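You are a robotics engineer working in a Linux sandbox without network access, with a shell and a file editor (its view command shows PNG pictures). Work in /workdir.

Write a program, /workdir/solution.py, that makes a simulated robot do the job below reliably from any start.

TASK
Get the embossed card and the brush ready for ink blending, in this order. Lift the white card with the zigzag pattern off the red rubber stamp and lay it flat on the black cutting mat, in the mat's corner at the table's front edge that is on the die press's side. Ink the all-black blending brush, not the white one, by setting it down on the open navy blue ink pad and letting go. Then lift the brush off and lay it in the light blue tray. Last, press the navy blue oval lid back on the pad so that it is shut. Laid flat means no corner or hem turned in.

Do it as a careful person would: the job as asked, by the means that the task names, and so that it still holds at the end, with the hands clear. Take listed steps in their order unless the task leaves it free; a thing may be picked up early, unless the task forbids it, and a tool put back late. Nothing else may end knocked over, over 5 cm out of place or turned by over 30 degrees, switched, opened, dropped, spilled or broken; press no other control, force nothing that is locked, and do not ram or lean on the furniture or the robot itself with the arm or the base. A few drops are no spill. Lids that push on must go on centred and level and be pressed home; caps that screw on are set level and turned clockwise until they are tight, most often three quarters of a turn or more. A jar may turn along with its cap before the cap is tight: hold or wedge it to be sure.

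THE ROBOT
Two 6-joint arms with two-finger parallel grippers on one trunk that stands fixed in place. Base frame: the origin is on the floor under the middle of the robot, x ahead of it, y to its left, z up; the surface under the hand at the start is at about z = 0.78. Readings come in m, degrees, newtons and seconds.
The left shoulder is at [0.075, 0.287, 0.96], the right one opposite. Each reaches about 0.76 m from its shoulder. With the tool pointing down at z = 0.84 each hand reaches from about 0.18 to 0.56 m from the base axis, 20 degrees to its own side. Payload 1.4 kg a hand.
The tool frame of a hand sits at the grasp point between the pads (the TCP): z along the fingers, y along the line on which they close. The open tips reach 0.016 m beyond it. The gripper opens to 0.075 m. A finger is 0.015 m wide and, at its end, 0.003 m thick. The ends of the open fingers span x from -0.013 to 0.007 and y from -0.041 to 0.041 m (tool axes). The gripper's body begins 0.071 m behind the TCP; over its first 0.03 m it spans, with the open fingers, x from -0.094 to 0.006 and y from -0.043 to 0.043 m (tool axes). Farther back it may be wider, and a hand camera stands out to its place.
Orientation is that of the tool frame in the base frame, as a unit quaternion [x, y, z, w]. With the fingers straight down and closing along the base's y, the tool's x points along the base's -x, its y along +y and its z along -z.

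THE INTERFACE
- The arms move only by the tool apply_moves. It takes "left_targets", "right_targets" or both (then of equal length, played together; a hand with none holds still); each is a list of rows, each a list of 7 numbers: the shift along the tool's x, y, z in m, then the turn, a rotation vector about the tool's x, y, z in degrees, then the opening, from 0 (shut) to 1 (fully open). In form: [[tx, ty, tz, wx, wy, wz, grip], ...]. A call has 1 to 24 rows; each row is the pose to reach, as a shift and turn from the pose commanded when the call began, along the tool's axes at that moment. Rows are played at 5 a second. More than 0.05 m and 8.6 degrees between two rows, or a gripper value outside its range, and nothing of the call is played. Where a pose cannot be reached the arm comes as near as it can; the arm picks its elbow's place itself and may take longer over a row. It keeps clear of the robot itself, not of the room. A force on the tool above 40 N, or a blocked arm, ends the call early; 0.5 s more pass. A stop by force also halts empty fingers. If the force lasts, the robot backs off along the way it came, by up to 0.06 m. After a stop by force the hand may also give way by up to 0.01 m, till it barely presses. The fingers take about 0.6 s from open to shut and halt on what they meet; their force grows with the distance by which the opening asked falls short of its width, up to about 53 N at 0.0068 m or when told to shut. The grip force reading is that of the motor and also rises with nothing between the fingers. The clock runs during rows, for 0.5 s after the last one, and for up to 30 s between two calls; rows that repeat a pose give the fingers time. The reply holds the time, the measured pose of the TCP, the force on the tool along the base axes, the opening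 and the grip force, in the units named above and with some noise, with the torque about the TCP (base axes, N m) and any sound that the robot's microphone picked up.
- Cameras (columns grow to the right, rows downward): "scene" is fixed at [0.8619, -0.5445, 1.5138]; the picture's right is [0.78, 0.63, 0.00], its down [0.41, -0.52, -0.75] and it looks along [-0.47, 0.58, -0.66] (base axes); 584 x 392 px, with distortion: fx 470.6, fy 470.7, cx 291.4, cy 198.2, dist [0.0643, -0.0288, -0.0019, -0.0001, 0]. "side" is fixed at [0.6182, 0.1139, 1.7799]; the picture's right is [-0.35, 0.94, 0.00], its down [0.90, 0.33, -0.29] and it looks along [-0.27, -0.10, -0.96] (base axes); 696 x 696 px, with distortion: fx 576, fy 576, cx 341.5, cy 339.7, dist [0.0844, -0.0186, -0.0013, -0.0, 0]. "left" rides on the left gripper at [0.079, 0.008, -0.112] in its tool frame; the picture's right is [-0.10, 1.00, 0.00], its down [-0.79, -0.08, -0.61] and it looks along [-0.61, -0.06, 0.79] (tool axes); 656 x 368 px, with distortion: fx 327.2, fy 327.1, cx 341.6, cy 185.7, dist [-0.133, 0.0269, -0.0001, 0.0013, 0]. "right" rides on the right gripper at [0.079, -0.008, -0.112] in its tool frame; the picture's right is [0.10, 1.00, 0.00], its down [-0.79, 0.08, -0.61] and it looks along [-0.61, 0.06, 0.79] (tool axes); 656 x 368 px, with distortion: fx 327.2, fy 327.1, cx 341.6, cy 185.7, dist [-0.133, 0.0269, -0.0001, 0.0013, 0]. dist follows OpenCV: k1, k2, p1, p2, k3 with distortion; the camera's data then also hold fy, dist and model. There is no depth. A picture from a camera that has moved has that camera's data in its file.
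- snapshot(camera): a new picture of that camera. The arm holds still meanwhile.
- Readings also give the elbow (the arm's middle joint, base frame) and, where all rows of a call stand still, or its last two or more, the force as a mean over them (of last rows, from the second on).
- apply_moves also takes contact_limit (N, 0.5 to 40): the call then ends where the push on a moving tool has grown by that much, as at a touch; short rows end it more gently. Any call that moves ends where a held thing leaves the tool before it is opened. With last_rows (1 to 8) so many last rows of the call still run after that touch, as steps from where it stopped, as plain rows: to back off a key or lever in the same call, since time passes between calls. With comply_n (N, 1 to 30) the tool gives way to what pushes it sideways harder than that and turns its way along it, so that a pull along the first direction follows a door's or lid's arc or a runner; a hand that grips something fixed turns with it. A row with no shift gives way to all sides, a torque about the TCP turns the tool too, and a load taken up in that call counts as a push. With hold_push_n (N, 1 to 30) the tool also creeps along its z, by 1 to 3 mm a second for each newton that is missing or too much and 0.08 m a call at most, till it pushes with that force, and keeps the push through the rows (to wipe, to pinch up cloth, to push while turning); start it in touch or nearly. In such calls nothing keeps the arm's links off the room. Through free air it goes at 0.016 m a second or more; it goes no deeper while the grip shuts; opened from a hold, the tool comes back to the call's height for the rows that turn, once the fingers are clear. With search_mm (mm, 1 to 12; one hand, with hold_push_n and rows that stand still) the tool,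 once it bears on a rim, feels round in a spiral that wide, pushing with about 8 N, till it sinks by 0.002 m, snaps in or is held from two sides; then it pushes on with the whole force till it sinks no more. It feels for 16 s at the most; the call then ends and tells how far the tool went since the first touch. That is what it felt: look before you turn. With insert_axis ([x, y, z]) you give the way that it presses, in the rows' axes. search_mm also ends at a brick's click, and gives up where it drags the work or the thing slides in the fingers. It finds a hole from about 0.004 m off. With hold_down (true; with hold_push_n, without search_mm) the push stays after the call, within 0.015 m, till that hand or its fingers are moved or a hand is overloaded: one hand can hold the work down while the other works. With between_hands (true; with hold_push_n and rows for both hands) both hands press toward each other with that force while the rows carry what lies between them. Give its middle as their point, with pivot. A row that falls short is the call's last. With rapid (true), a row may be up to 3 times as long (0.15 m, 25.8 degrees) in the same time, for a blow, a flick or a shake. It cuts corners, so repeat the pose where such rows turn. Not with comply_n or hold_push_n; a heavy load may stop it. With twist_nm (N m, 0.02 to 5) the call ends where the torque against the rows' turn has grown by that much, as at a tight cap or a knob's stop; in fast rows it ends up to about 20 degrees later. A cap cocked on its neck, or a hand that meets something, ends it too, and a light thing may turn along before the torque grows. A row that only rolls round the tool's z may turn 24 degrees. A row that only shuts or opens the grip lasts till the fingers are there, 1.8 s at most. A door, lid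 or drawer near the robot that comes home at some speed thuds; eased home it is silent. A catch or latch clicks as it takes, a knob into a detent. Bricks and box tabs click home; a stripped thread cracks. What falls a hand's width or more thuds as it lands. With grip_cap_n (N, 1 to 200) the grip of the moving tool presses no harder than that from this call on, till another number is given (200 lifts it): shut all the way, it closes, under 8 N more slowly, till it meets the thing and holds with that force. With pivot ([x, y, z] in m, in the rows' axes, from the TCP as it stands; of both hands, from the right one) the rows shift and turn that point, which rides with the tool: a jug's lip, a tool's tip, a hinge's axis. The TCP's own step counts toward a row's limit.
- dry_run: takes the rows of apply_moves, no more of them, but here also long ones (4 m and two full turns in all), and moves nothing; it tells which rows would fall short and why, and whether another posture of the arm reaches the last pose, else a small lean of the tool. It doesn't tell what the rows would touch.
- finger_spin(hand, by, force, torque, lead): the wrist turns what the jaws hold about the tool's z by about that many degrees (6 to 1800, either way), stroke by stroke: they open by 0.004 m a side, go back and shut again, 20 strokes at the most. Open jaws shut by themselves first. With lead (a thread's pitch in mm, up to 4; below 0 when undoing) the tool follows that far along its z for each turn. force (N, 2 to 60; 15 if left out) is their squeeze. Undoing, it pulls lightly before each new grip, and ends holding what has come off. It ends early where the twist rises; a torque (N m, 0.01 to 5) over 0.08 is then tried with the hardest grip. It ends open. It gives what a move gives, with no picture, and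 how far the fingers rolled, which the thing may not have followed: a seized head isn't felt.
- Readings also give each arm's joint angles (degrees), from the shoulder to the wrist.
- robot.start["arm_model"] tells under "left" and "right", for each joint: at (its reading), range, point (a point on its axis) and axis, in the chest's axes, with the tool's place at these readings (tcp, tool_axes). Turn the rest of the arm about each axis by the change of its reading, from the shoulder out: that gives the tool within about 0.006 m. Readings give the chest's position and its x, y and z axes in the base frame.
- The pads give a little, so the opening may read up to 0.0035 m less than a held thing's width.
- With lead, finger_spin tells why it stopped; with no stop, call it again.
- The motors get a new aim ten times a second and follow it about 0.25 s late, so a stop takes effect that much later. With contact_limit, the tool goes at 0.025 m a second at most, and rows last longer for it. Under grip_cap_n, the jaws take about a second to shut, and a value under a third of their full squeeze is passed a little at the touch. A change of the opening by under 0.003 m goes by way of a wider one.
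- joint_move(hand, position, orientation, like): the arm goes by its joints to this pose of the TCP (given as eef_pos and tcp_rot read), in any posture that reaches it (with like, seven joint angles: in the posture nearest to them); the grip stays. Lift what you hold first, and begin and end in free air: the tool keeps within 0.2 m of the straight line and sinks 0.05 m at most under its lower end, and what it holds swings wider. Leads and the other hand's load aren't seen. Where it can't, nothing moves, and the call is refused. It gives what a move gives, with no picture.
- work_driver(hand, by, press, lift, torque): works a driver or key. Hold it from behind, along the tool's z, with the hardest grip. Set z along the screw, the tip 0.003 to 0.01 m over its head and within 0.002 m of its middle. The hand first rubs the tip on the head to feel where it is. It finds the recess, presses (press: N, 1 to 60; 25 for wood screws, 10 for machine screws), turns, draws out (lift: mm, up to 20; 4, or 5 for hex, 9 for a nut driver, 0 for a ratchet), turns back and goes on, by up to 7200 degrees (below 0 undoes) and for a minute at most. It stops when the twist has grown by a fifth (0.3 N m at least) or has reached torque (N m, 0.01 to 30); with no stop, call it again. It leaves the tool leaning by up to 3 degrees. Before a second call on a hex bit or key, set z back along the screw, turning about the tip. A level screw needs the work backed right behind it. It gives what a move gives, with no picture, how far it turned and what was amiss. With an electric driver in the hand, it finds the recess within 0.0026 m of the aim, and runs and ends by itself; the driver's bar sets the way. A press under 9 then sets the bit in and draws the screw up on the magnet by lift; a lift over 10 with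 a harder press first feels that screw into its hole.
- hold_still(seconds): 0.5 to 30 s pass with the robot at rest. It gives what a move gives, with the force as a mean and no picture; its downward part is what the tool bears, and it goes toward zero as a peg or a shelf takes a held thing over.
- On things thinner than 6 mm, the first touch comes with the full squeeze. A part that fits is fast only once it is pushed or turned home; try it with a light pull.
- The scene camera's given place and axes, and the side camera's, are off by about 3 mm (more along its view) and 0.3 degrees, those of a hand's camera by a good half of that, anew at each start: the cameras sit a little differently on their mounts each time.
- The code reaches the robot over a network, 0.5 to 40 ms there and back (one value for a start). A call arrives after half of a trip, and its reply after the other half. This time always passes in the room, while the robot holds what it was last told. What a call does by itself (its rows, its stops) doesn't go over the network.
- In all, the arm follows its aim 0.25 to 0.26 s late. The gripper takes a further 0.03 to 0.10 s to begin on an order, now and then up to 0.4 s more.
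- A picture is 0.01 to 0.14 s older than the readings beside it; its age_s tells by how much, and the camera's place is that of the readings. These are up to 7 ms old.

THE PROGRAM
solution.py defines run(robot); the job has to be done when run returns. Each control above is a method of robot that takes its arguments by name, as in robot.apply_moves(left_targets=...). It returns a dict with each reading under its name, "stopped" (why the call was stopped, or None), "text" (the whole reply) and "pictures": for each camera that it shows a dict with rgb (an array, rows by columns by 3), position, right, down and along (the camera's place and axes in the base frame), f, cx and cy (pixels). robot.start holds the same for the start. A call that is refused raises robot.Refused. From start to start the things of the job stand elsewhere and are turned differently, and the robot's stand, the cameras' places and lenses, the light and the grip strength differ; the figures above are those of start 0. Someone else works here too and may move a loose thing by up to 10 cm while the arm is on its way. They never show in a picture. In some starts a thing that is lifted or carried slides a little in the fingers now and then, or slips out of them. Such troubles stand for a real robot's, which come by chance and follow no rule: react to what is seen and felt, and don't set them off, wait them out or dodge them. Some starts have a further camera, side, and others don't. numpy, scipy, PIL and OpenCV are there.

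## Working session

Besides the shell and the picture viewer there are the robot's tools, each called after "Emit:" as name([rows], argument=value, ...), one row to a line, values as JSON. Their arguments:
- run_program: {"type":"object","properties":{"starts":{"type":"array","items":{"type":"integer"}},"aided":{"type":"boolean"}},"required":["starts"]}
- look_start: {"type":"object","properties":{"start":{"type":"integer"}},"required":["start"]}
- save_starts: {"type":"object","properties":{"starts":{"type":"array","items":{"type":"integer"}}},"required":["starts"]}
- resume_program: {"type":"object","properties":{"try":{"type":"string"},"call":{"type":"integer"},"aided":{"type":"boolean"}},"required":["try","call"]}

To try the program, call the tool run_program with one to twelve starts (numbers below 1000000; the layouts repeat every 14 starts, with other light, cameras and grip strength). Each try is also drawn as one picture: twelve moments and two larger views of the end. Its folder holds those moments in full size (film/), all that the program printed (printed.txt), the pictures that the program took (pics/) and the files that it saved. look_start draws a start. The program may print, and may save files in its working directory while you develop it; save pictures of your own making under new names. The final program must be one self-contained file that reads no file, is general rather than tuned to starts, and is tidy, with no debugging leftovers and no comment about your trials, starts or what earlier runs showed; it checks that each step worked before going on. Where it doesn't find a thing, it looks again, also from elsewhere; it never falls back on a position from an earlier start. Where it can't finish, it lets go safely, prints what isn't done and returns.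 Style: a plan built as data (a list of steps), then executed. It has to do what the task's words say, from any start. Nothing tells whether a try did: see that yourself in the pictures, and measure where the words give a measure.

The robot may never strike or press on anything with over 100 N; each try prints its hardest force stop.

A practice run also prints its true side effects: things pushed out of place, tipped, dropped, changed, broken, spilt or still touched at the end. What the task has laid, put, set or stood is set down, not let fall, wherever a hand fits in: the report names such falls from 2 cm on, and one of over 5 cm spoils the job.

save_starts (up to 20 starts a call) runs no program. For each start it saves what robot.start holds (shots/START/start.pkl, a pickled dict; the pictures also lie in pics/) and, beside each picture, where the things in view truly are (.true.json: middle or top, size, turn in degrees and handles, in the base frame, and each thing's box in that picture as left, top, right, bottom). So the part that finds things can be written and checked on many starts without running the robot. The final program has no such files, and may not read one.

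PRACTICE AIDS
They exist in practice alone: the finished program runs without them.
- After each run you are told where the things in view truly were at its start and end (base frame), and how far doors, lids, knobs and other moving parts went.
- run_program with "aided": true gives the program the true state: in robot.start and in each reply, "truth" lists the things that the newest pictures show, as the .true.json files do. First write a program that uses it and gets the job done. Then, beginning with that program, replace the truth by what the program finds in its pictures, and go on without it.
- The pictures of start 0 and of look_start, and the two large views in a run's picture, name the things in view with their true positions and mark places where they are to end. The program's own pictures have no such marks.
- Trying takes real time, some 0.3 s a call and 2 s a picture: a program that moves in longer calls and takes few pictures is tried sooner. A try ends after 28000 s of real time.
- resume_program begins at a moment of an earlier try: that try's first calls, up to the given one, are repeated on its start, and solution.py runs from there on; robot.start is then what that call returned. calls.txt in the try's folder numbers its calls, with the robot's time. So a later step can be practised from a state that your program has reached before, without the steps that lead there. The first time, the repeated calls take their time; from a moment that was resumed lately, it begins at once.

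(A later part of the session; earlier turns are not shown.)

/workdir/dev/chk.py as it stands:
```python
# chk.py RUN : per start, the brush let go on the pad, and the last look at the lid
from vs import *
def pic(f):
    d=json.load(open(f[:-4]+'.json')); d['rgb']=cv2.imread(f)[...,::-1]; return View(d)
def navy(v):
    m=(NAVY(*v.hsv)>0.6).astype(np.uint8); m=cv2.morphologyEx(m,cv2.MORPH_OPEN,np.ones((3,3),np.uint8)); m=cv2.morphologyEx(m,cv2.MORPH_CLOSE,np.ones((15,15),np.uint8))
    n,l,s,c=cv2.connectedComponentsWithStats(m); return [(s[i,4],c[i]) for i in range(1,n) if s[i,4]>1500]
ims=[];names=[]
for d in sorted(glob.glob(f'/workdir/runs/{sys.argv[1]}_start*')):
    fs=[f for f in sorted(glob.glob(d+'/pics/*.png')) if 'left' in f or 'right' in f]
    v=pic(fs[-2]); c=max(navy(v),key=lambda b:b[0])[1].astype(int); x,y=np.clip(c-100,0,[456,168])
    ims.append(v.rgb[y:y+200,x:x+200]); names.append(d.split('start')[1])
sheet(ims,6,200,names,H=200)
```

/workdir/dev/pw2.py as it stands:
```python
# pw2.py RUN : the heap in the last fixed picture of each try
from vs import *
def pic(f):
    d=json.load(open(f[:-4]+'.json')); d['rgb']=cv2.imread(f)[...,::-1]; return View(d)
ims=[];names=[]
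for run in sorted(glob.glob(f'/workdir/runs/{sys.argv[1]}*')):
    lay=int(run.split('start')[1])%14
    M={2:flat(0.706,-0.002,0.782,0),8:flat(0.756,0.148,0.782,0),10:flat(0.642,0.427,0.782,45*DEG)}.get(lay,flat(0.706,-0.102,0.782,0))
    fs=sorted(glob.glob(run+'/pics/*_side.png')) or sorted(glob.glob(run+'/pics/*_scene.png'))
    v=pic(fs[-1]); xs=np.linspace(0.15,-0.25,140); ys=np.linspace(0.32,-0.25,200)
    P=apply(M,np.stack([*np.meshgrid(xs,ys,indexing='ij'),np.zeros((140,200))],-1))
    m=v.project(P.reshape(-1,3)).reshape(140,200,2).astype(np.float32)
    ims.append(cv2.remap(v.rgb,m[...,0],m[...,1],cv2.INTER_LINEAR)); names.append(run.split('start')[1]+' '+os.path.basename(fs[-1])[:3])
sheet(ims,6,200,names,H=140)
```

Emit:
run_program(starts=[140,141,142,143,144,145,146,147,148,149,150,151])

```text
start 140: the program ran to its end; ended at 381 s after 258 calls; force stops 0; side effects: none; picture: runs/055_start140/film.png
truly, at the start (base frame, m): zigzag card middle [0.742, 0.069, 0.789], its own corners [[0.654, 0.069, 0.789], [0.72, -0.016, 0.788], [0.831, 0.07, 0.789], [0.764, 0.155, 0.789]], 100% lying open; near left corner of the cutting mat top [0.555, 0.105, 0.782], turned -90.0 degrees; blending brush middle [0.287, 0.129, 0.792], turned 76.0 degrees; ink pad middle [0.389, -0.036, 0.787], turned -116.0 degrees; powder tray top [0.257, -0.319, 0.783], turned -98.0 degrees; ink pad lid middle [0.26, -0.1, 0.786], turned -90.0 degrees; powder tray middle [0.257, -0.319, 0.791], turned -98.0 degrees; heat tool switch middle [0.517, -0.178, 0.838], slid to 0.0 (shut 0.0, open 0.01); heat tool middle [0.546, -0.122, 0.808], turned 62.0 degrees; heat tool stand middle [0.543, -0.129, 0.793], turned to -0.0 degrees (shut 0.0, open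 80.0); clear press plate middle [0.485, 0.318, 0.781], turned -88.0 degrees; opal powder jar middle [0.675, -0.218, 0.799], turned -152.0 degrees
truly, at the end (base frame, m): zigzag card middle [0.559, 0.11, 0.783], its own corners [[0.507, 0.038, 0.783], [0.615, 0.041, 0.783], [0.611, 0.181, 0.783], [0.503, 0.178, 0.783]], 100% lying open; near left corner of the cutting mat top [0.555, 0.105, 0.782], turned -90.0 degrees; blending brush middle [0.257, -0.318, 0.796], turned 109.0 degrees; ink pad middle [0.391, -0.038, 0.787], turned -115.0 degrees; powder tray top [0.257, -0.319, 0.783], turned -98.0 degrees; powder tray middle [0.257, -0.319, 0.791], turned -98.0 degrees; heatproof tile middle [0.508, -0.505, 0.783], turned -90.0 degrees; clear press plate middle [0.485, 0.318, 0.781], turned -88.0 degrees; card offcut middle [0.54, 0.448, 0.78], its own corners [[0.491, 0.448, 0.78], [0.497, 0.425, 0.78], [0.589, 0.448, 0.78], [0.583, 0.471, 0.78]], 100% lying open; heat tool cord middle [0.495, -0.691, 0.785]
truly, parts that move: heat tool switch slides from 0 (shut) to 10 (open) mm: 0 at the start, 0 to 0 on the way, 0 at the end; heat tool stand turns from 0 (shut) to 80 (open) degrees: -0 at the start, -0 to -0 on the way, -0 at the end; die press crank turns from 0 (shut) to 1432 (open) degrees: 0 at the start, 0 to 0 on the way, 0 at the end; press bed slides from 0 (shut) to 270 (open) mm: 0 at the start, 0 to 0 on the way, 0 at the end
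Trying to set the black brush down on the ink pad: the black brush is not under the hand
Trying to set the black brush down on the ink pad: the black brush needs another grasp than was planned
All done.

start 141: the program ran to its end; ended at 313 s after 233 calls; force stops 0; side effects: none; picture: runs/055_start141/film.png
truly, at the start (base frame, m): zigzag card middle [0.742, 0.069, 0.789], its own corners [[0.654, 0.069, 0.789], [0.72, -0.016, 0.788], [0.831, 0.07, 0.789], [0.764, 0.155, 0.789]], 100% lying open; near left corner of the cutting mat top [0.555, 0.105, 0.782], turned -90.0 degrees; blending brush middle [0.245, 0.132, 0.792], turned -43.0 degrees; ink pad middle [0.401, -0.035, 0.787], turned 96.0 degrees; powder tray top [0.332, -0.323, 0.783], turned -167.0 degrees; ink pad lid middle [0.26, -0.1, 0.786], turned -90.0 degrees; heat tool switch middle [0.517, -0.178, 0.838], slid to 0.0 (shut 0.0, open 0.01); powder tray middle [0.332, -0.323, 0.791], turned -167.0 degrees; heat tool middle [0.546, -0.122, 0.808], turned 62.0 degrees; heat tool stand middle [0.543, -0.129, 0.793], turned to -0.0 degrees (shut 0.0, open 80.0); clear press plate middle [0.485, 0.318, 0.781], turned -88.0 degrees; opal powder jar middle [0.675, -0.218, 0.799], turned -152.0 degrees; card offcut middle [0.54, 0.448, 0.78], its own corners [[0.491, 0.448, 0.78], [0.497, 0.425, 0.78], [0.589, 0.448, 0.78], [0.583, 0.471, 0.78]], 100% lying open; graph paper middle [0.702, -0.128, 0.783], its own corners [[0.63, 0.025, 0.783], [0.574, -0.237, 0.783], [0.774, -0.28, 0.783], [0.83, -0.018, 0.783]], 100% lying open; cutting mat middle [0.706, -0.102, 0.781], turned -90.0 degrees
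truly, at the end (base frame, m): zigzag card middle [0.561, 0.108, 0.783], its own corners [[0.506, 0.038, 0.783], [0.614, 0.038, 0.783], [0.615, 0.178, 0.783], [0.507, 0.178, 0.783]], 100% lying open; near left corner of the cutting mat top [0.555, 0.105, 0.782], turned -90.0 degrees; blending brush middle [0.333, -0.323, 0.796], turned -141.0 degrees; ink pad middle [0.402, -0.036, 0.787], turned 96.0 degrees; powder tray top [0.332, -0.323, 0.783], turned -167.0 degrees; powder tray middle [0.332, -0.323, 0.791], turned -167.0 degrees; heatproof tile middle [0.508, -0.505, 0.783], turned -90.0 degrees; clear press plate middle [0.485, 0.318, 0.781], turned -88.0 degrees; card offcut middle [0.54, 0.448, 0.78], its own corners [[0.491, 0.448, 0.78], [0.497, 0.425, 0.78], [0.589, 0.448, 0.78], [0.583, 0.471, 0.78]], 100% lying open; heat tool cord middle [0.495, -0.691, 0.785]
truly, parts that move: heat tool switch slides from 0 (shut) to 10 (open) mm: 0 at the start, 0 to 0 on the way, 0 at the end; heat tool stand turns from 0 (shut) to 80 (open) degrees: -0 at the start, -0 to -0 on the way, -0 at the end; press bed slides from 0 (shut) to 270 (open) mm: 0 at the start, 0 to 0 on the way, 0 at the end; die press crank turns from 0 (shut) to 1432 (open) degrees: 0 at the start, 0 to 0 on the way, 0 at the end
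All done.

start 142: the program ran to its end; ended at 401 s after 305 calls; force stops 0; side effects: none; picture: runs/055_start142/film.png
truly, at the start (base frame, m): zigzag card middle [0.742, 0.169, 0.789], its own corners [[0.654, 0.169, 0.789], [0.72, 0.084, 0.788], [0.831, 0.17, 0.789], [0.764, 0.255, 0.789]], 100% lying open; near left corner of the cutting mat top [0.555, 0.205, 0.782], turned -90.0 degrees; blending brush middle [0.294, 0.164, 0.792], turned -35.0 degrees; ink pad middle [0.386, 0.015, 0.787], turned -161.0 degrees; powder tray top [0.272, -0.265, 0.783], turned -99.0 degrees; ink pad lid middle [0.26, 0.0, 0.786], turned -90.0 degrees; powder tray middle [0.272, -0.265, 0.791], turned -99.0 degrees; heat tool switch middle [0.517, -0.078, 0.838], slid to 0.0 (shut 0.0, open 0.01); heat tool middle [0.546, -0.022, 0.808], turned 62.0 degrees; heat tool stand middle [0.543, -0.029, 0.793], turned to -0.0 degrees (shut 0.0, open 80.0); clear press plate middle [0.485, 0.418, 0.781], turned -88.0 degrees
truly, at the end (base frame, m): zigzag card middle [0.555, 0.215, 0.783], its own corners [[0.507, 0.141, 0.783], [0.615, 0.15, 0.783], [0.603, 0.289, 0.783], [0.496, 0.281, 0.783]], 100% lying open; near left corner of the cutting mat top [0.555, 0.205, 0.782], turned -90.0 degrees; blending brush middle [0.266, -0.272, 0.796], turned 108.0 degrees; ink pad middle [0.386, 0.009, 0.787], turned -163.0 degrees; powder tray top [0.272, -0.265, 0.783], turned -99.0 degrees; powder tray middle [0.272, -0.265, 0.791], turned -99.0 degrees; clear press plate middle [0.485, 0.418, 0.781], turned -88.0 degrees; heatproof tile middle [0.508, -0.405, 0.783], turned -90.0 degrees; heat tool cord middle [0.496, -0.591, 0.785]; card offcut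 middle [0.54, 0.548, 0.78], its own corners [[0.491, 0.548, 0.78], [0.497, 0.525, 0.78], [0.589, 0.548, 0.78], [0.583, 0.571, 0.78]], 100% lying open
truly, parts that move: heat tool switch slides from 0 (shut) to 10 (open) mm: 0 at the start, 0 to 0 on the way, 0 at the end; heat tool stand turns from 0 (shut) to 80 (open) degrees: -0 at the start, -0 to -0 on the way, -0 at the end
Trying to press the lid on the ink pad: the lid did not snap home
Trying to press the lid on the ink pad: the lid did not snap home
All done.

start 143: the program ran to its end; ended at 301 s after 233 calls; force stops 0; side effects: none; picture: runs/055_start143/film.png
truly, at the start (base frame, m): zigzag card middle [0.742, 0.069, 0.789], its own corners [[0.654, 0.069, 0.789], [0.72, -0.016, 0.788], [0.831, 0.07, 0.789], [0.764, 0.155, 0.789]], 100% lying open; near left corner of the cutting mat top [0.555, 0.105, 0.782], turned -90.0 degrees; blending brush middle [0.289, 0.082, 0.792], turned 49.0 degrees; ink pad middle [0.385, -0.067, 0.787], turned -98.0 degrees; powder tray top [0.29, -0.309, 0.783], turned 79.0 degrees; ink pad lid middle [0.26, -0.1, 0.786], turned -90.0 degrees; heat tool switch middle [0.517, -0.178, 0.838], slid to 0.0 (shut 0.0, open 0.01); powder tray middle [0.29, -0.309, 0.791], turned 79.0 degrees; heat tool middle [0.546, -0.122, 0.808], turned 62.0 degrees; heat tool stand middle [0.543, -0.129, 0.793], turned to -0.0 degrees (shut 0.0, open 80.0); clear press plate middle [0.485, 0.318, 0.781], turned -88.0 degrees; opal powder jar middle [0.675, -0.218, 0.799], turned -152.0 degrees; graph paper middle [0.702, -0.128, 0.783], its own corners [[0.63, 0.024, 0.783], [0.574, -0.237, 0.783], [0.774, -0.28, 0.783], [0.83, -0.019, 0.783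]], 100% lying open
truly, at the end (base frame, m): zigzag card middle [0.562, 0.108, 0.783], its own corners [[0.508, 0.038, 0.783], [0.616, 0.039, 0.783], [0.615, 0.179, 0.783], [0.507, 0.178, 0.783]], 100% lying open; near left corner of the cutting mat top [0.555, 0.105, 0.782], turned -90.0 degrees; blending brush middle [0.289, -0.308, 0.796], turned 106.0 degrees; ink pad middle [0.386, -0.067, 0.787], turned -97.0 degrees; powder tray top [0.29, -0.309, 0.783], turned 79.0 degrees; powder tray middle [0.29, -0.309, 0.791], turned 79.0 degrees; heatproof tile middle [0.508, -0.505, 0.783], turned -90.0 degrees; clear press plate middle [0.485, 0.318, 0.781], turned -88.0 degrees; card offcut middle [0.54, 0.448, 0.78], its own corners [[0.491, 0.448, 0.78], [0.497, 0.425, 0.78], [0.589, 0.448, 0.78], [0.583, 0.471, 0.78]], 100% lying open; heat tool cord middle [0.495, -0.691, 0.785]
truly, parts that move: heat tool switch slides from 0 (shut) to 10 (open) mm: 0 at the start, 0 to 0 on the way, 0 at the end; heat tool stand turns from 0 (shut) to 80 (open) degrees: -0 at the start, -0 to -0 on the way, -0 at the end; press bed slides from 0 (shut) to 270 (open) mm: 0 at the start, 0 to 0 on the way, 0 at the end; die press crank turns from 0 (shut) to 1432 (open) degrees: 0 at the start, 0 to 0 on the way, 0 at the end
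All done.

start 144: the program ran to its end; ended at 347 s after 245 calls; force stops 0; side effects: none; picture: runs/055_start144/film.png
truly, at the start (base frame, m): zigzag card middle [0.742, 0.069, 0.789], its own corners [[0.654, 0.069, 0.789], [0.72, -0.016, 0.788], [0.831, 0.07, 0.789], [0.764, 0.155, 0.789]], 100% lying open; near left corner of the cutting mat top [0.555, 0.105, 0.782], turned -90.0 degrees; blending brush middle [0.377, 0.118, 0.792], turned -15.0 degrees; ink pad middle [0.379, -0.069, 0.787], turned -16.0 degrees; powder tray top [0.302, -0.375, 0.783], turned 159.0 degrees; ink pad lid middle [0.26, -0.1, 0.786], turned -90.0 degrees; heat tool switch middle [0.517, -0.178, 0.838], slid to 0.0 (shut 0.0, open 0.01); heat tool middle [0.546, -0.122, 0.808], turned 62.0 degrees; heat tool stand middle [0.543, -0.129, 0.793], turned to -0.0 degrees (shut 0.0, open 80.0); powder tray middle [0.302, -0.375, 0.791], turned 159.0 degrees; clear press plate middle [0.485, 0.318, 0.781], turned -88.0 degrees; opal powder jar middle [0.675, -0.218, 0.799], turned -152.0 degrees; graph paper middle [0.702, -0.128, 0.783], its own corners [[0.63, 0.024, 0.783], [0.574, -0.237, 0.783], [0.774, -0.28, 0.783], [0.83, -0.019, 0.783]], 100% lying open; cutting mat middle [0.706, -0.102, 0.781], turned -90.0 degrees
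truly, at the end (base frame, m): zigzag card middle [0.558, 0.111, 0.783], its own corners [[0.507, 0.039, 0.783], [0.615, 0.043, 0.783], [0.609, 0.183, 0.783], [0.501, 0.179, 0.783]], 100% lying open; near left corner of the cutting mat top [0.555, 0.105, 0.782], turned -90.0 degrees; blending brush middle [0.301, -0.374, 0.796], turned 144.0 degrees; ink pad middle [0.379, -0.071, 0.787], turned -18.0 degrees; powder tray top [0.302, -0.375, 0.783], turned 159.0 degrees; powder tray middle [0.302, -0.375, 0.791], turned 159.0 degrees; heatproof tile middle [0.508, -0.505, 0.783], turned -90.0 degrees; clear press plate middle [0.485, 0.318, 0.781], turned -88.0 degrees; card offcut middle [0.54, 0.448, 0.78], its own corners [[0.491, 0.448, 0.78], [0.497, 0.425, 0.78], [0.589, 0.448, 0.78], [0.583, 0.471, 0.78]], 100% lying open; heat tool cord middle [0.495, -0.691, 0.785]
truly, parts that move: heat tool switch slides from 0 (shut) to 10 (open) mm: 0 at the start, 0 to 0 on the way, 0 at the end; heat tool stand turns from 0 (shut) to 80 (open) degrees: -0 at the start, -0 to -0 on the way, -0 at the end; die press crank turns from 0 (shut) to 1432 (open) degrees: 0 at the start, 0 to 0 on the way, 0 at the end; press bed slides from 0 (shut) to 270 (open) mm: 0 at the start, 0 to 0 on the way, 0 at the end
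Trying to set the black brush down on the ink pad: the black brush is not under the hand
All done.

start 145: the program ran to its end; ended at 296 s after 223 calls; force stops 0; side effects: none; picture: runs/055_start145/film.png
truly, at the start (base frame, m): zigzag card middle [0.742, 0.069, 0.789], its own corners [[0.654, 0.069, 0.789], [0.72, -0.016, 0.788], [0.831, 0.07, 0.789], [0.764, 0.155, 0.789]], 100% lying open; near left corner of the cutting mat top [0.555, 0.105, 0.782], turned -90.0 degrees; blending brush middle [0.317, 0.049, 0.792], turned -33.0 degrees; ink pad middle [0.384, -0.169, 0.787], turned -117.0 degrees; powder tray top [0.294, -0.399, 0.783], turned -52.0 degrees; ink pad lid middle [0.26, -0.1, 0.786], turned -90.0 degrees; heat tool switch middle [0.517, -0.178, 0.838], slid to 0.0 (shut 0.0, open 0.01); powder tray middle [0.294, -0.399, 0.791], turned -52.0 degrees; heat tool middle [0.546, -0.122, 0.808], turned 62.0 degrees; heat tool stand middle [0.543, -0.129, 0.793], turned to -0.0 degrees (shut 0.0, open 80.0); clear press plate middle [0.485, 0.318, 0.781], turned -88.0 degrees
truly, at the end (base frame, m): zigzag card middle [0.561, 0.107, 0.783], its own corners [[0.506, 0.039, 0.783], [0.614, 0.036, 0.783], [0.617, 0.176, 0.783], [0.509, 0.179, 0.783]], 100% lying open; near left corner of the cutting mat top [0.555, 0.105, 0.782], turned -90.0 degrees; blending brush middle [0.292, -0.398, 0.796], turned 154.0 degrees; ink pad middle [0.384, -0.169, 0.787], turned -118.0 degrees; powder tray top [0.294, -0.399, 0.783], turned -52.0 degrees; powder tray middle [0.294, -0.399, 0.791], turned -52.0 degrees; heatproof tile middle [0.508, -0.505, 0.783], turned -90.0 degrees; clear press plate middle [0.485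, 0.318, 0.781], turned -88.0 degrees; ink pad lid middle [0.384, -0.169, 0.792], turned -118.0 degrees; card offcut middle [0.54, 0.448, 0.78], its own corners [[0.491, 0.448, 0.78], [0.497, 0.425, 0.78], [0.589, 0.448, 0.78], [0.583, 0.471, 0.78]], 100% lying open; heat tool cord middle [0.495, -0.691, 0.785]
truly, parts that move: heat tool switch slides from 0 (shut) to 10 (open) mm: 0 at the start, 0 to 0 on the way, 0 at the end; heat tool stand turns from 0 (shut) to 80 (open) degrees: -0 at the start, -0 to -0 on the way, -0 at the end; press bed slides from 0 (shut) to 270 (open) mm: 0 at the start, 0 to 0 on the way, 0 at the end; die press crank turns from 0 (shut) to 1432 (open) degrees: 0 at the start, 0 to 0 on the way, 0 at the end
All done.

start 146: the program ran to its end; ended at 329 s after 243 calls; force stops 0; side effects: none; picture: runs/055_start146/film.png
truly, at the start (base frame, m): zigzag card middle [0.742, 0.069, 0.789], its own corners [[0.654, 0.069, 0.789], [0.72, -0.016, 0.788], [0.831, 0.07, 0.789], [0.764, 0.155, 0.789]], 100% lying open; near left corner of the cutting mat top [0.555, 0.105, 0.782], turned -90.0 degrees; blending brush middle [0.256, 0.149, 0.792], turned 39.0 degrees; ink pad middle [0.37, -0.126, 0.787], turned -96.0 degrees; powder tray top [0.298, -0.382, 0.783], turned 11.0 degrees; ink pad lid middle [0.26, -0.1, 0.786], turned -90.0 degrees; heat tool switch middle [0.517, -0.178, 0.838], slid to 0.0 (shut 0.0, open 0.01); heat tool middle [0.546, -0.122, 0.808], turned 62.0 degrees; heat tool stand middle [0.543, -0.129, 0.793], turned to -0.0 degrees (shut 0.0, open 80.0); powder tray middle [0.298, -0.382, 0.791], turned 11.0 degrees; clear press plate middle [0.485, 0.318, 0.781], turned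 -88.0 degrees; opal powder jar middle [0.675, -0.218, 0.799], turned -152.0 degrees; graph paper middle [0.702, -0.128, 0.783], its own corners [[0.63, 0.024, 0.783], [0.574, -0.237, 0.783], [0.774, -0.28, 0.783], [0.83, -0.019, 0.783]], 100% lying open
truly, at the end (base frame, m): zigzag card middle [0.557, 0.109, 0.783], its own corners [[0.503, 0.039, 0.783], [0.611, 0.038, 0.783], [0.612, 0.178, 0.783], [0.504, 0.179, 0.783]], 100% lying open; near left corner of the cutting mat top [0.555, 0.105, 0.782], turned -90.0 degrees; blending brush middle [0.297, -0.383, 0.796], turned 37.0 degrees; ink pad middle [0.371, -0.127, 0.787], turned -96.0 degrees; powder tray top [0.298, -0.382, 0.783], turned 11.0 degrees; powder tray middle [0.298, -0.382, 0.791], turned 11.0 degrees; heatproof tile middle [0.508, -0.505, 0.783], turned -90.0 degrees; clear press plate middle [0.485, 0.318, 0.781], turned -88.0 degrees; card offcut middle [0.54, 0.448, 0.78], its own corners [[0.491, 0.448, 0.78], [0.497, 0.425, 0.78], [0.589, 0.448, 0.78], [0.583, 0.471, 0.78]], 100% lying open; ink pad lid middle [0.371, -0.127, 0.792], turned -96.0 degrees; heat tool cord middle [0.495, -0.691, 0.785]
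truly, parts that move: heat tool switch slides from 0 (shut) to 10 (open) mm: 0 at the start, 0 to 0 on the way, 0 at the end; heat tool stand turns from 0 (shut) to 80 (open) degrees: -0 at the start, -0 to -0 on the way, -0 at the end; die press crank turns from 0 (shut) to 1432 (open) degrees: 0 at the start, 0 to 0 on the way, 0 at the end; press bed slides from 0 (shut) to 270 (open) mm: 0 at the start, 0 to 0 on the way, 0 at the end
Trying to set the black brush down on the ink pad: the black brush is not under the hand
All done.

start 147: the program ran to its end; ended at 345 s after 252 calls; force stops 0; side effects: none; picture: runs/055_start147/film.png
truly, at the start (base frame, m): zigzag card middle [0.742, 0.069, 0.789], its own corners [[0.654, 0.069, 0.789], [0.72, -0.016, 0.788], [0.831, 0.07, 0.789], [0.764, 0.155, 0.789]], 100% lying open; near left corner of the cutting mat top [0.555, 0.105, 0.782], turned -90.0 degrees; blending brush middle [0.337, 0.12, 0.792], turned 169.0 degrees; ink pad middle [0.381, -0.006, 0.787], turned -3.0 degrees; powder tray top [0.301, -0.413, 0.783], turned -23.0 degrees; ink pad lid middle [0.26, -0.1, 0.786], turned -90.0 degrees; heat tool switch middle [0.517, -0.178, 0.838], slid to 0.0 (shut 0.0, open 0.01); clear press plate middle [0.485, 0.318, 0.781], turned -88.0 degrees; heat tool middle [0.546, -0.122, 0.808], turned 62.0 degrees; powder tray middle [0.301, -0.413, 0.791], turned -23.0 degrees; heat tool stand middle [0.543, -0.129, 0.793], turned to -0.0 degrees (shut 0.0, open 80.0); card offcut middle [0.54, 0.448, 0.78], its own corners [[0.491, 0.448, 0.78], [0.497, 0.425, 0.78], [0.589, 0.448, 0.78], [0.583, 0.471, 0.78]], 100% lying open; opal powder jar middle [0.675, -0.218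, 0.799], turned -152.0 degrees
truly, at the end (base frame, m): zigzag card middle [0.556, 0.109, 0.783], its own corners [[0.501, 0.04, 0.783], [0.609, 0.038, 0.783], [0.612, 0.177, 0.783], [0.504, 0.18, 0.783]], 100% lying open; near left corner of the cutting mat top [0.555, 0.105, 0.782], turned -90.0 degrees; blending brush middle [0.301, -0.409, 0.796], turned 5.0 degrees; ink pad middle [0.379, -0.007, 0.787], turned 0.0 degrees; powder tray top [0.301, -0.413, 0.783], turned -23.0 degrees; powder tray middle [0.301, -0.413, 0.791], turned -23.0 degrees; heatproof tile middle [0.508, -0.505, 0.783], turned -90.0 degrees; clear press plate middle [0.485, 0.318, 0.781], turned -88.0 degrees; card offcut middle [0.54, 0.448, 0.78], its own corners [[0.491, 0.448, 0.78], [0.497, 0.425, 0.78], [0.589, 0.448, 0.78], [0.583, 0.471, 0.78]], 100% lying open; heat tool cord middle [0.495, -0.691, 0.785]
truly, parts that move: heat tool switch slides from 0 (shut) to 10 (open) mm: 0 at the start, 0 to 0 on the way, 0 at the end; heat tool stand turns from 0 (shut) to 80 (open) degrees: -0 at the start, -0 to -0 on the way, -0 at the end; die press crank turns from 0 (shut) to 1432 (open) degrees: 0 at the start, 0 to 0 on the way, 0 at the end; press bed slides from 0 (shut) to 270 (open) mm: 0 at the start, 0 to 0 on the way, 0 at the end
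Trying to press the lid on the ink pad: the lid did not snap home
All done.

start 148: the program ran to its end; ended at 281 s after 209 calls; force stops 0; side effects: none; picture: runs/055_start148/film.png
truly, at the start (base frame, m): zigzag card middle [0.792, 0.319, 0.789], its own corners [[0.704, 0.319, 0.789], [0.77, 0.234, 0.788], [0.881, 0.32, 0.789], [0.814, 0.405, 0.789]], 100% lying open; near left corner of the cutting mat top [0.605, 0.355, 0.782], turned -90.0 degrees; blending brush middle [0.421, 0.429, 0.792], turned -178.0 degrees; ink pad middle [0.457, 0.223, 0.787], turned -87.0 degrees; powder tray top [0.348, -0.106, 0.783], turned 60.0 degrees; powder tray middle [0.348, -0.106, 0.791], turned 60.0 degrees; ink pad lid middle [0.31, 0.15, 0.786], turned -90.0 degrees; heat tool switch middle [0.567, 0.072, 0.838], slid to 0.0 (shut 0.0, open 0.01); heat tool middle [0.596, 0.128, 0.808], turned 62.0 degrees; heat tool stand middle [0.593, 0.121, 0.793], turned to -0.0 degrees (shut 0.0, open 80.0); heatproof tile middle [0.558, -0.255, 0.783], turned -90.0 degrees; clear press plate middle [0.535, 0.568, 0.781], turned -88.0 degrees
truly, at the end (base frame, m): zigzag card middle [0.605, 0.361, 0.783], its own corners [[0.559, 0.285, 0.783], [0.666, 0.298, 0.783], [0.65, 0.437, 0.783], [0.543, 0.424, 0.783]], 100% lying open; near left corner of the cutting mat top [0.605, 0.355, 0.782], turned -90.0 degrees; blending brush middle [0.348, -0.115, 0.796], turned 34.0 degrees; ink pad middle [0.458, 0.224, 0.787], turned -87.0 degrees; powder tray top [0.348, -0.106, 0.783], turned 60.0 degrees; ink pad lid middle [0.458, 0.224, 0.792], turned -87.0 degrees; clear press plate middle [0.535, 0.568, 0.781], turned -88.0 degrees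; heat tool cord middle [0.545, -0.441, 0.785]; powder tray middle [0.348, -0.106, 0.791], turned 60.0 degrees
truly, parts that move: heat tool switch slides from 0 (shut) to 10 (open) mm: 0 at the start, 0 to 0 on the way, 0 at the end; heat tool stand turns from 0 (shut) to 80 (open) degrees: -0 at the start, -0 to -0 on the way, -0 at the end
All done.

start 149: the program ran to its end; ended at 292 s after 208 calls; force stops 0; side effects: none; picture: runs/055_start149/film.png
truly, at the start (base frame, m): zigzag card middle [0.742, 0.069, 0.789], its own corners [[0.654, 0.069, 0.789], [0.72, -0.016, 0.788], [0.831, 0.07, 0.789], [0.764, 0.155, 0.789]], 100% lying open; near left corner of the cutting mat top [0.555, 0.105, 0.782], turned -90.0 degrees; blending brush middle [0.388, 0.194, 0.792], turned -177.0 degrees; ink pad middle [0.368, -0.088, 0.787], turned -162.0 degrees; powder tray top [0.314, -0.334, 0.783], turned 59.0 degrees; ink pad lid middle [0.26, -0.1, 0.786], turned -90.0 degrees; heat tool switch middle [0.517, -0.178, 0.838], slid to 0.0 (shut 0.0, open 0.01); powder tray middle [0.314, -0.334, 0.791], turned 59.0 degrees; heat tool middle [0.546, -0.122, 0.808], turned 62.0 degrees; heat tool stand middle [0.543, -0.129, 0.793], turned to -0.0 degrees (shut 0.0, open 80.0); clear press plate middle [0.485, 0.318, 0.781], turned -88.0 degrees; opal powder jar middle [0.675, -0.218, 0.799], turned -152.0 degrees; graph paper middle [0.702, -0.128, 0.783], its own corners [[0.63, 0.024, 0.783], [0.574, -0.237, 0.783], [0.774, -0.28, 0.783], [0.83, -0.019, 0.783]], 100% lying open
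truly, at the end (base frame, m): zigzag card middle [0.566, 0.109, 0.783], its own corners [[0.513, 0.038, 0.783], [0.621, 0.04, 0.783], [0.618, 0.18, 0.783], [0.51, 0.178, 0.783]], 100% lying open; near left corner of the cutting mat top [0.555, 0.105, 0.782], turned -90.0 degrees; blending brush middle [0.314, -0.332, 0.796], turned 86.0 degrees; ink pad middle [0.367, -0.088, 0.787], turned -162.0 degrees; powder tray top [0.314, -0.334, 0.783], turned 59.0 degrees; powder tray middle [0.314, -0.334, 0.791], turned 59.0 degrees; heatproof tile middle [0.508, -0.505, 0.783], turned -90.0 degrees; clear press plate middle [0.485, 0.318, 0.781], turned -88.0 degrees; card offcut middle [0.54, 0.448, 0.78], its own corners [[0.491, 0.448, 0.78], [0.497, 0.425, 0.78], [0.589, 0.448, 0.78], [0.583, 0.471, 0.78]], 100% lying open; heat tool cord middle [0.495, -0.691, 0.785]
truly, parts that move: heat tool switch slides from 0 (shut) to 10 (open) mm: 0 at the start, 0 to 0 on the way, 0 at the end; heat tool stand turns from 0 (shut) to 80 (open) degrees: -0 at the start, -0 to -0 on the way, -0 at the end; die press crank turns from 0 (shut) to 1432 (open) degrees: 0 at the start, 0 to 0 on the way, 0 at the end; press bed slides from 0 (shut) to 270 (open) mm: 0 at the start, 0 to 0 on the way, 0 at the end
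All done.

start 150: the program ran to its end; ended at 263 s after 204 calls; force stops 0; side effects: none; picture: runs/055_start150/film.png
truly, at the start (base frame, m): zigzag card middle [0.547, 0.574, 0.789], its own corners [[0.484, 0.511, 0.789], [0.592, 0.498, 0.788], [0.609, 0.637, 0.789], [0.501, 0.65, 0.789]], 100% lying open; near left corner of the cutting mat top [0.389, 0.467, 0.782], turned -45.0 degrees; blending brush middle [0.279, 0.375, 0.792], turned -63.0 degrees; ink pad middle [0.382, 0.252, 0.787], turned -50.0 degrees; powder tray top [0.507, -0.076, 0.783], turned 71.0 degrees; ink pad lid middle [0.325, 0.113, 0.786], turned -45.0 degrees; powder tray middle [0.507, -0.076, 0.791], turned 71.0 degrees; heat tool middle [0.543, 0.3, 0.808], turned 107.0 degrees; heat tool switch middle [0.562, 0.24, 0.838], slid to 0.0 (shut 0.0, open 0.01); heat tool stand middle [0.546, 0.293, 0.793], turned to -0.0 degrees (shut 0.0, open 80.0); clear press plate middle [0.189, 0.568, 0.781], turned -43.0 degrees
truly, at the end (base frame, m): zigzag card middle [0.385, 0.473, 0.783], its own corners [[0.406, 0.387, 0.783], [0.474, 0.471, 0.783], [0.365, 0.559, 0.783], [0.297, 0.475, 0.783]], 100% lying open; near left corner of the cutting mat top [0.389, 0.467, 0.782], turned -45.0 degrees; blending brush middle [0.507, -0.082, 0.796], turned 44.0 degrees; ink pad middle [0.383, 0.253, 0.787], turned -48.0 degrees; powder tray top [0.507, -0.076, 0.783], turned 71.0 degrees; clear press plate middle [0.189, 0.568, 0.781], turned -43.0 degrees; card offcut middle [0.136, 0.699, 0.78], its own corners [[0.101, 0.664, 0.78], [0.122, 0.652, 0.78], [0.171, 0.733, 0.78], [0.15, 0.746, 0.78]], 100% lying open; die storage board middle [0.325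, 0.696, 0.781], turned -47.0 degrees; lattice cover die middle [0.327, 0.697, 0.782], turned -49.0 degrees; ink pad lid middle [0.383, 0.253, 0.792], turned -49.0 degrees; rubber background stamp middle [0.499, 0.6, 0.785], turned -38.0 degrees; die press crank middle [0.264, 0.853, 0.915], turned to 0.0 degrees (shut 0.0, open 1432.0); heat tool middle [0.543, 0.3, 0.808], turned 107.0 degrees; press bed middle [0.06, 0.866, 0.825], slid to 0.0 (shut 0.0, open 0.27); heat tool stand middle [0.546, 0.293, 0.793], turned to -0.0 degrees (shut 0.0, open 80.0)
truly, parts that move: heat tool switch slides from 0 (shut) to 10 (open) mm: 0 at the start, 0 to 0 on the way, 0 at the end; heat tool stand turns from 0 (shut) to 80 (open) degrees: -0 at the start, -0 to -0 on the way, -0 at the end; die press crank turns from 0 (shut) to 1432 (open) degrees: 0 at the start, 0 to 0 on the way, 0 at the end; press bed slides from 0 (shut) to 270 (open) mm: 0 at the start, 0 to 0 on the way, 0 at the end
All done.

start 151: the program ran to its end; ended at 292 s after 215 calls; force stops 0; side effects: none; picture: runs/055_start151/film.png
truly, at the start (base frame, m): zigzag card middle [0.742, 0.069, 0.789], its own corners [[0.654, 0.069, 0.789], [0.72, -0.016, 0.788], [0.831, 0.07, 0.789], [0.764, 0.155, 0.789]], 100% lying open; near left corner of the cutting mat top [0.555, 0.105, 0.782], turned -90.0 degrees; blending brush middle [0.343, 0.177, 0.792], turned -162.0 degrees; ink pad middle [0.377, -0.055, 0.787], turned 120.0 degrees; powder tray top [0.346, -0.294, 0.783], turned -175.0 degrees; ink pad lid middle [0.26, -0.1, 0.786], turned -90.0 degrees; powder tray middle [0.346, -0.294, 0.791], turned -175.0 degrees; heat tool switch middle [0.517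, -0.178, 0.838], slid to 0.0 (shut 0.0, open 0.01); heat tool middle [0.546, -0.122, 0.808], turned 62.0 degrees; heat tool stand middle [0.543, -0.129, 0.793], turned to -0.0 degrees (shut 0.0, open 80.0); clear press plate middle [0.485, 0.318, 0.781], turned -88.0 degrees; opal powder jar middle [0.675, -0.218, 0.799], turned -152.0 degrees; card offcut middle [0.54, 0.448, 0.78], its own corners [[0.491, 0.448, 0.78], [0.497, 0.425, 0.78], [0.589, 0.448, 0.78], [0.583, 0.471, 0.78]], 100% lying open
truly, at the end (base frame, m): zigzag card middle [0.561, 0.11, 0.783], its own corners [[0.505, 0.042, 0.783], [0.613, 0.038, 0.783], [0.618, 0.178, 0.783], [0.51, 0.182, 0.783]], 100% lying open; near left corner of the cutting mat top [0.555, 0.105, 0.782], turned -90.0 degrees; blending brush middle [0.346, -0.295, 0.796], turned -149.0 degrees; ink pad middle [0.38, -0.054, 0.787], turned 118.0 degrees; powder tray top [0.346, -0.294, 0.783], turned -175.0 degrees; powder tray middle [0.346, -0.294, 0.791], turned -175.0 degrees; heatproof tile middle [0.508, -0.505, 0.783], turned -90.0 degrees; clear press plate middle [0.485, 0.318, 0.781], turned -88.0 degrees; card offcut middle [0.54, 0.448, 0.78], its own corners [[0.491, 0.448, 0.78], [0.497, 0.425, 0.78], [0.589, 0.448, 0.78], [0.583, 0.471, 0.78]], 100% lying open; heat tool cord middle [0.496, -0.691, 0.785]
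truly, parts that move: heat tool switch slides from 0 (shut) to 10 (open) mm: 0 at the start, 0 to 0 on the way, 0 at the end; heat tool stand turns from 0 (shut) to 80 (open) degrees: -0 at the start, -0 to -0 on the way, -0 at the end; die press crank turns from 0 (shut) to 1432 (open) degrees: 0 at the start, 0 to 0 on the way, 0 at the end; press bed slides from 0 (shut) to 270 (open) mm: 0 at the start, 0 to 0 on the way, 0 at the end
All done.
```

Emit:
run_program(starts=[152,153])

```text
start 152: the program ran to its end; ended at 306 s after 230 calls; force stops 0; side effects: none; picture: runs/056_start152/film.png
truly, at the start (base frame, m): zigzag card middle [0.742, 0.119, 0.789], its own corners [[0.654, 0.119, 0.789], [0.72, 0.034, 0.788], [0.831, 0.12, 0.789], [0.764, 0.205, 0.789]], 100% lying open; near left corner of the cutting mat top [0.555, 0.155, 0.782], turned -90.0 degrees; blending brush middle [0.369, 0.222, 0.792], turned -17.0 degrees; ink pad middle [0.355, 0.01, 0.787], turned 79.0 degrees; powder tray top [0.27, -0.241, 0.783], turned -69.0 degrees; ink pad lid middle [0.26, -0.05, 0.786], turned -90.0 degrees; powder tray middle [0.27, -0.241, 0.791], turned -69.0 degrees; heat tool switch middle [0.517, -0.128, 0.838], slid to 0.0 (shut 0.0, open 0.01); heat tool middle [0.546, -0.072, 0.808], turned 62.0 degrees; heat tool stand middle [0.543, -0.079, 0.793], turned to -0.0 degrees (shut 0.0, open 80.0); clear press plate middle [0.485, 0.368, 0.781], turned -88.0 degrees
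truly, at the end (base frame, m): zigzag card middle [0.558, 0.16, 0.783], its own corners [[0.508, 0.087, 0.783], [0.616, 0.093, 0.783], [0.608, 0.233, 0.783], [0.5, 0.227, 0.783]], 100% lying open; near left corner of the cutting mat top [0.555, 0.155, 0.782], turned -90.0 degrees; blending brush middle [0.27, -0.241, 0.796], turned -94.0 degrees; ink pad middle [0.357, 0.011, 0.787], turned 81.0 degrees; powder tray top [0.27, -0.241, 0.783], turned -69.0 degrees; powder tray middle [0.27, -0.241, 0.791], turned -69.0 degrees; clear press plate middle [0.485, 0.368, 0.781], turned -88.0 degrees; heatproof tile middle [0.508, -0.455, 0.783], turned -90.0 degrees; heat tool cord middle [0.495, -0.641, 0.785]; card offcut middle [0.54, 0.498, 0.78], its own corners [[0.491, 0.498, 0.78], [0.497, 0.475, 0.78], [0.589, 0.498, 0.78], [0.583, 0.521, 0.78]], 100% lying open
truly, parts that move: heat tool switch slides from 0 (shut) to 10 (open) mm: 0 at the start, 0 to 0 on the way, 0 at the end; heat tool stand turns from 0 (shut) to 80 (open) degrees: -0 at the start, -0 to -0 on the way, -0 at the end; press bed slides from 0 (shut) to 270 (open) mm: 0 at the start, 0 to 0 on the way, 0 at the end; die press crank turns from 0 (shut) to 1432 (open) degrees: 0 at the start, 0 to 0 on the way, 0 at the end
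All done.

start 153: the program ran to its end; ended at 331 s after 238 calls; force stops 0; side effects: none; picture: runs/056_start153/film.png
truly, at the start (base frame, m): zigzag card middle [0.742, 0.069, 0.789], its own corners [[0.654, 0.069, 0.789], [0.72, -0.016, 0.788], [0.831, 0.07, 0.789], [0.764, 0.155, 0.789]], 100% lying open; near left corner of the cutting mat top [0.555, 0.105, 0.782], turned -90.0 degrees; blending brush middle [0.332, 0.039, 0.792], turned 176.0 degrees; ink pad middle [0.39, -0.067, 0.787], turned 116.0 degrees; powder tray top [0.289, -0.332, 0.783], turned -130.0 degrees; ink pad lid middle [0.26, -0.1, 0.786], turned -90.0 degrees; powder tray middle [0.289, -0.332, 0.791], turned -130.0 degrees; heat tool switch middle [0.517, -0.178, 0.838], slid to 0.0 (shut 0.0, open 0.01); heat tool middle [0.546, -0.122, 0.808], turned 62.0 degrees; heat tool stand middle [0.543, -0.129, 0.793], turned to -0.0 degrees (shut 0.0, open 80.0); clear press plate middle [0.485, 0.318, 0.781], turned -88.0 degrees; opal powder jar middle [0.675, -0.218, 0.799], turned -152.0 degrees
truly, at the end (base frame, m): zigzag card middle [0.565, 0.109, 0.783], its own corners [[0.51, 0.04, 0.783], [0.618, 0.038, 0.783], [0.62, 0.178, 0.783], [0.512, 0.18, 0.783]], 100% lying open; near left corner of the cutting mat top [0.555, 0.105, 0.782], turned -90.0 degrees; blending brush middle [0.289, -0.33, 0.796], turned 77.0 degrees; ink pad middle [0.391, -0.067, 0.787], turned 116.0 degrees; powder tray top [0.289, -0.332, 0.783], turned -130.0 degrees; powder tray middle [0.289, -0.332, 0.791], turned -130.0 degrees; heatproof tile middle [0.508, -0.505, 0.783], turned -90.0 degrees; clear press plate middle [0.485, 0.318, 0.781], turned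 -88.0 degrees; card offcut middle [0.54, 0.448, 0.78], its own corners [[0.491, 0.448, 0.78], [0.497, 0.425, 0.78], [0.589, 0.448, 0.78], [0.583, 0.471, 0.78]], 100% lying open; heat tool cord middle [0.496, -0.691, 0.785]
truly, parts that move: heat tool switch slides from 0 (shut) to 10 (open) mm: 0 at the start, 0 to 0 on the way, 0 at the end; heat tool stand turns from 0 (shut) to 80 (open) degrees: -0 at the start, -0 to -0 on the way, -0 at the end; die press crank turns from 0 (shut) to 1432 (open) degrees: 0 at the start, 0 to 0 on the way, 0 at the end; press bed slides from 0 (shut) to 270 (open) mm: 0 at the start, 0 to 0 on the way, 0 at the end
Trying to set the black brush down on the ink pad: the black brush is not under the hand
Trying to set the black brush down on the ink pad: the black brush needs another grasp than was planned
All done.
```

```bash
cd /workdir/dev; python pw2.py '05[56]'; cp t.png t_pw.png; python chk.py '05[56]'; cp t.png t_chk.png; python ink.py '05[56]'; cp t.png t_ink.png; python ms3.py '05[56]' 1; cmp ../solution.py final_055.py && echo same
```

```text
055_start140 _side 0.02mm/3.3
055_start141 _side 0.02mm/2.6
055_start142 _side 0.03mm/1.2
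055_start143 _side 0.03mm/2.0
055_start144 _side 0.05mm/2.7
055_start145 _side 0.04mm/2.5
055_start146 _side 0.01mm/2.6
055_start147 _side 0.01mm/2.4
055_start148 _side 0.01mm/1.4
055_start149 _side 0.01mm/3.8
055_start150 _side 0.02mm/1.6
055_start151 _side 0.04mm/2.9
056_start152 _side 0.01mm/1.6
056_start153 _side 0.02mm/4.1
same
```

View /workdir/dev/t_pw.png

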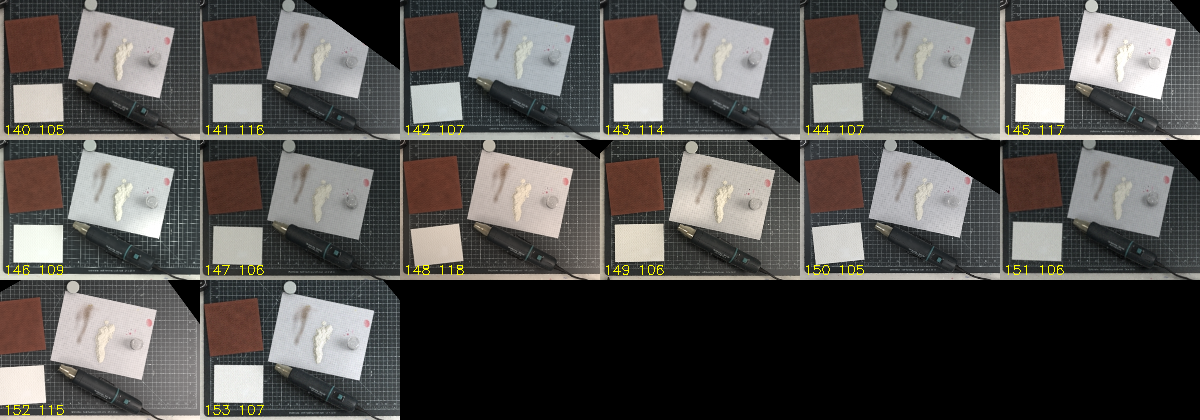

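View /workdir/dev/t_chk.png

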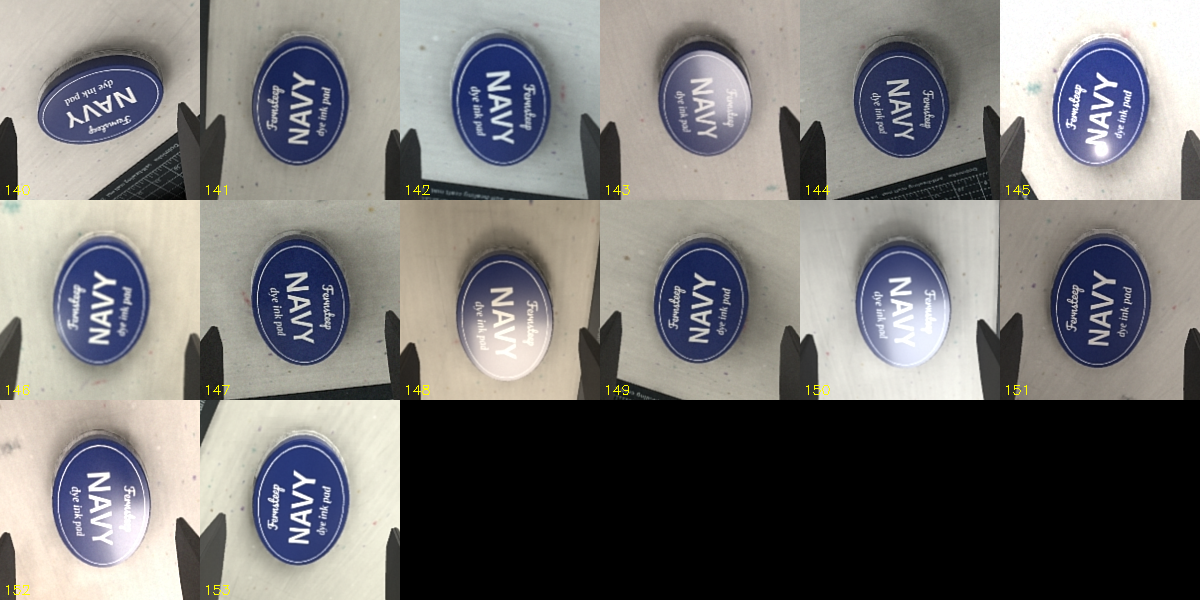

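View /workdir/dev/t_ink.png

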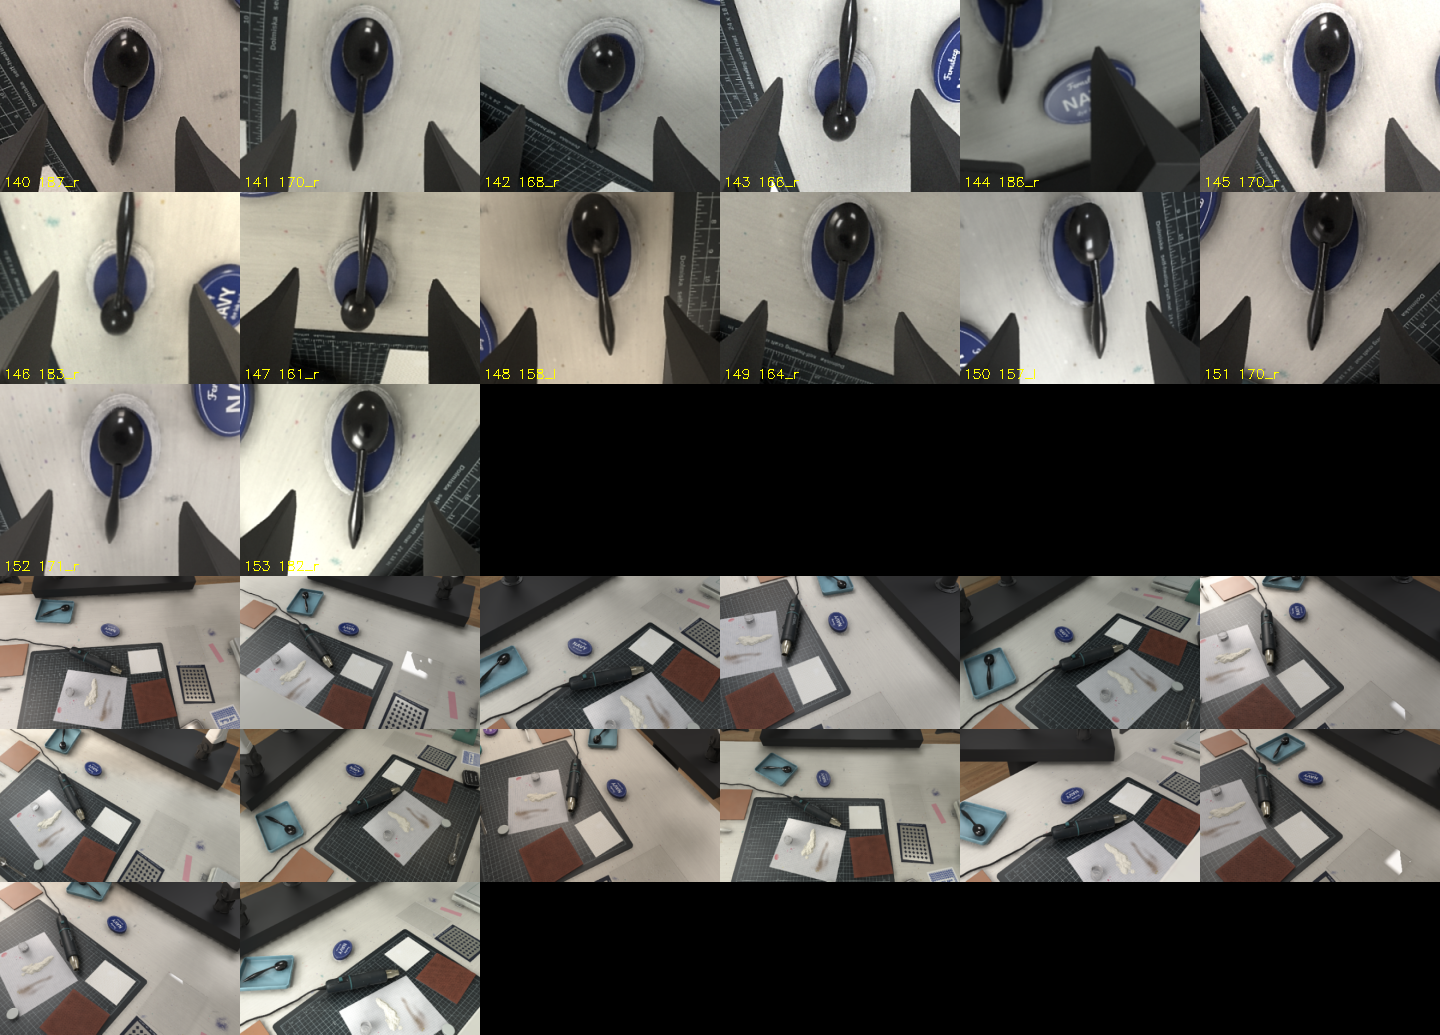

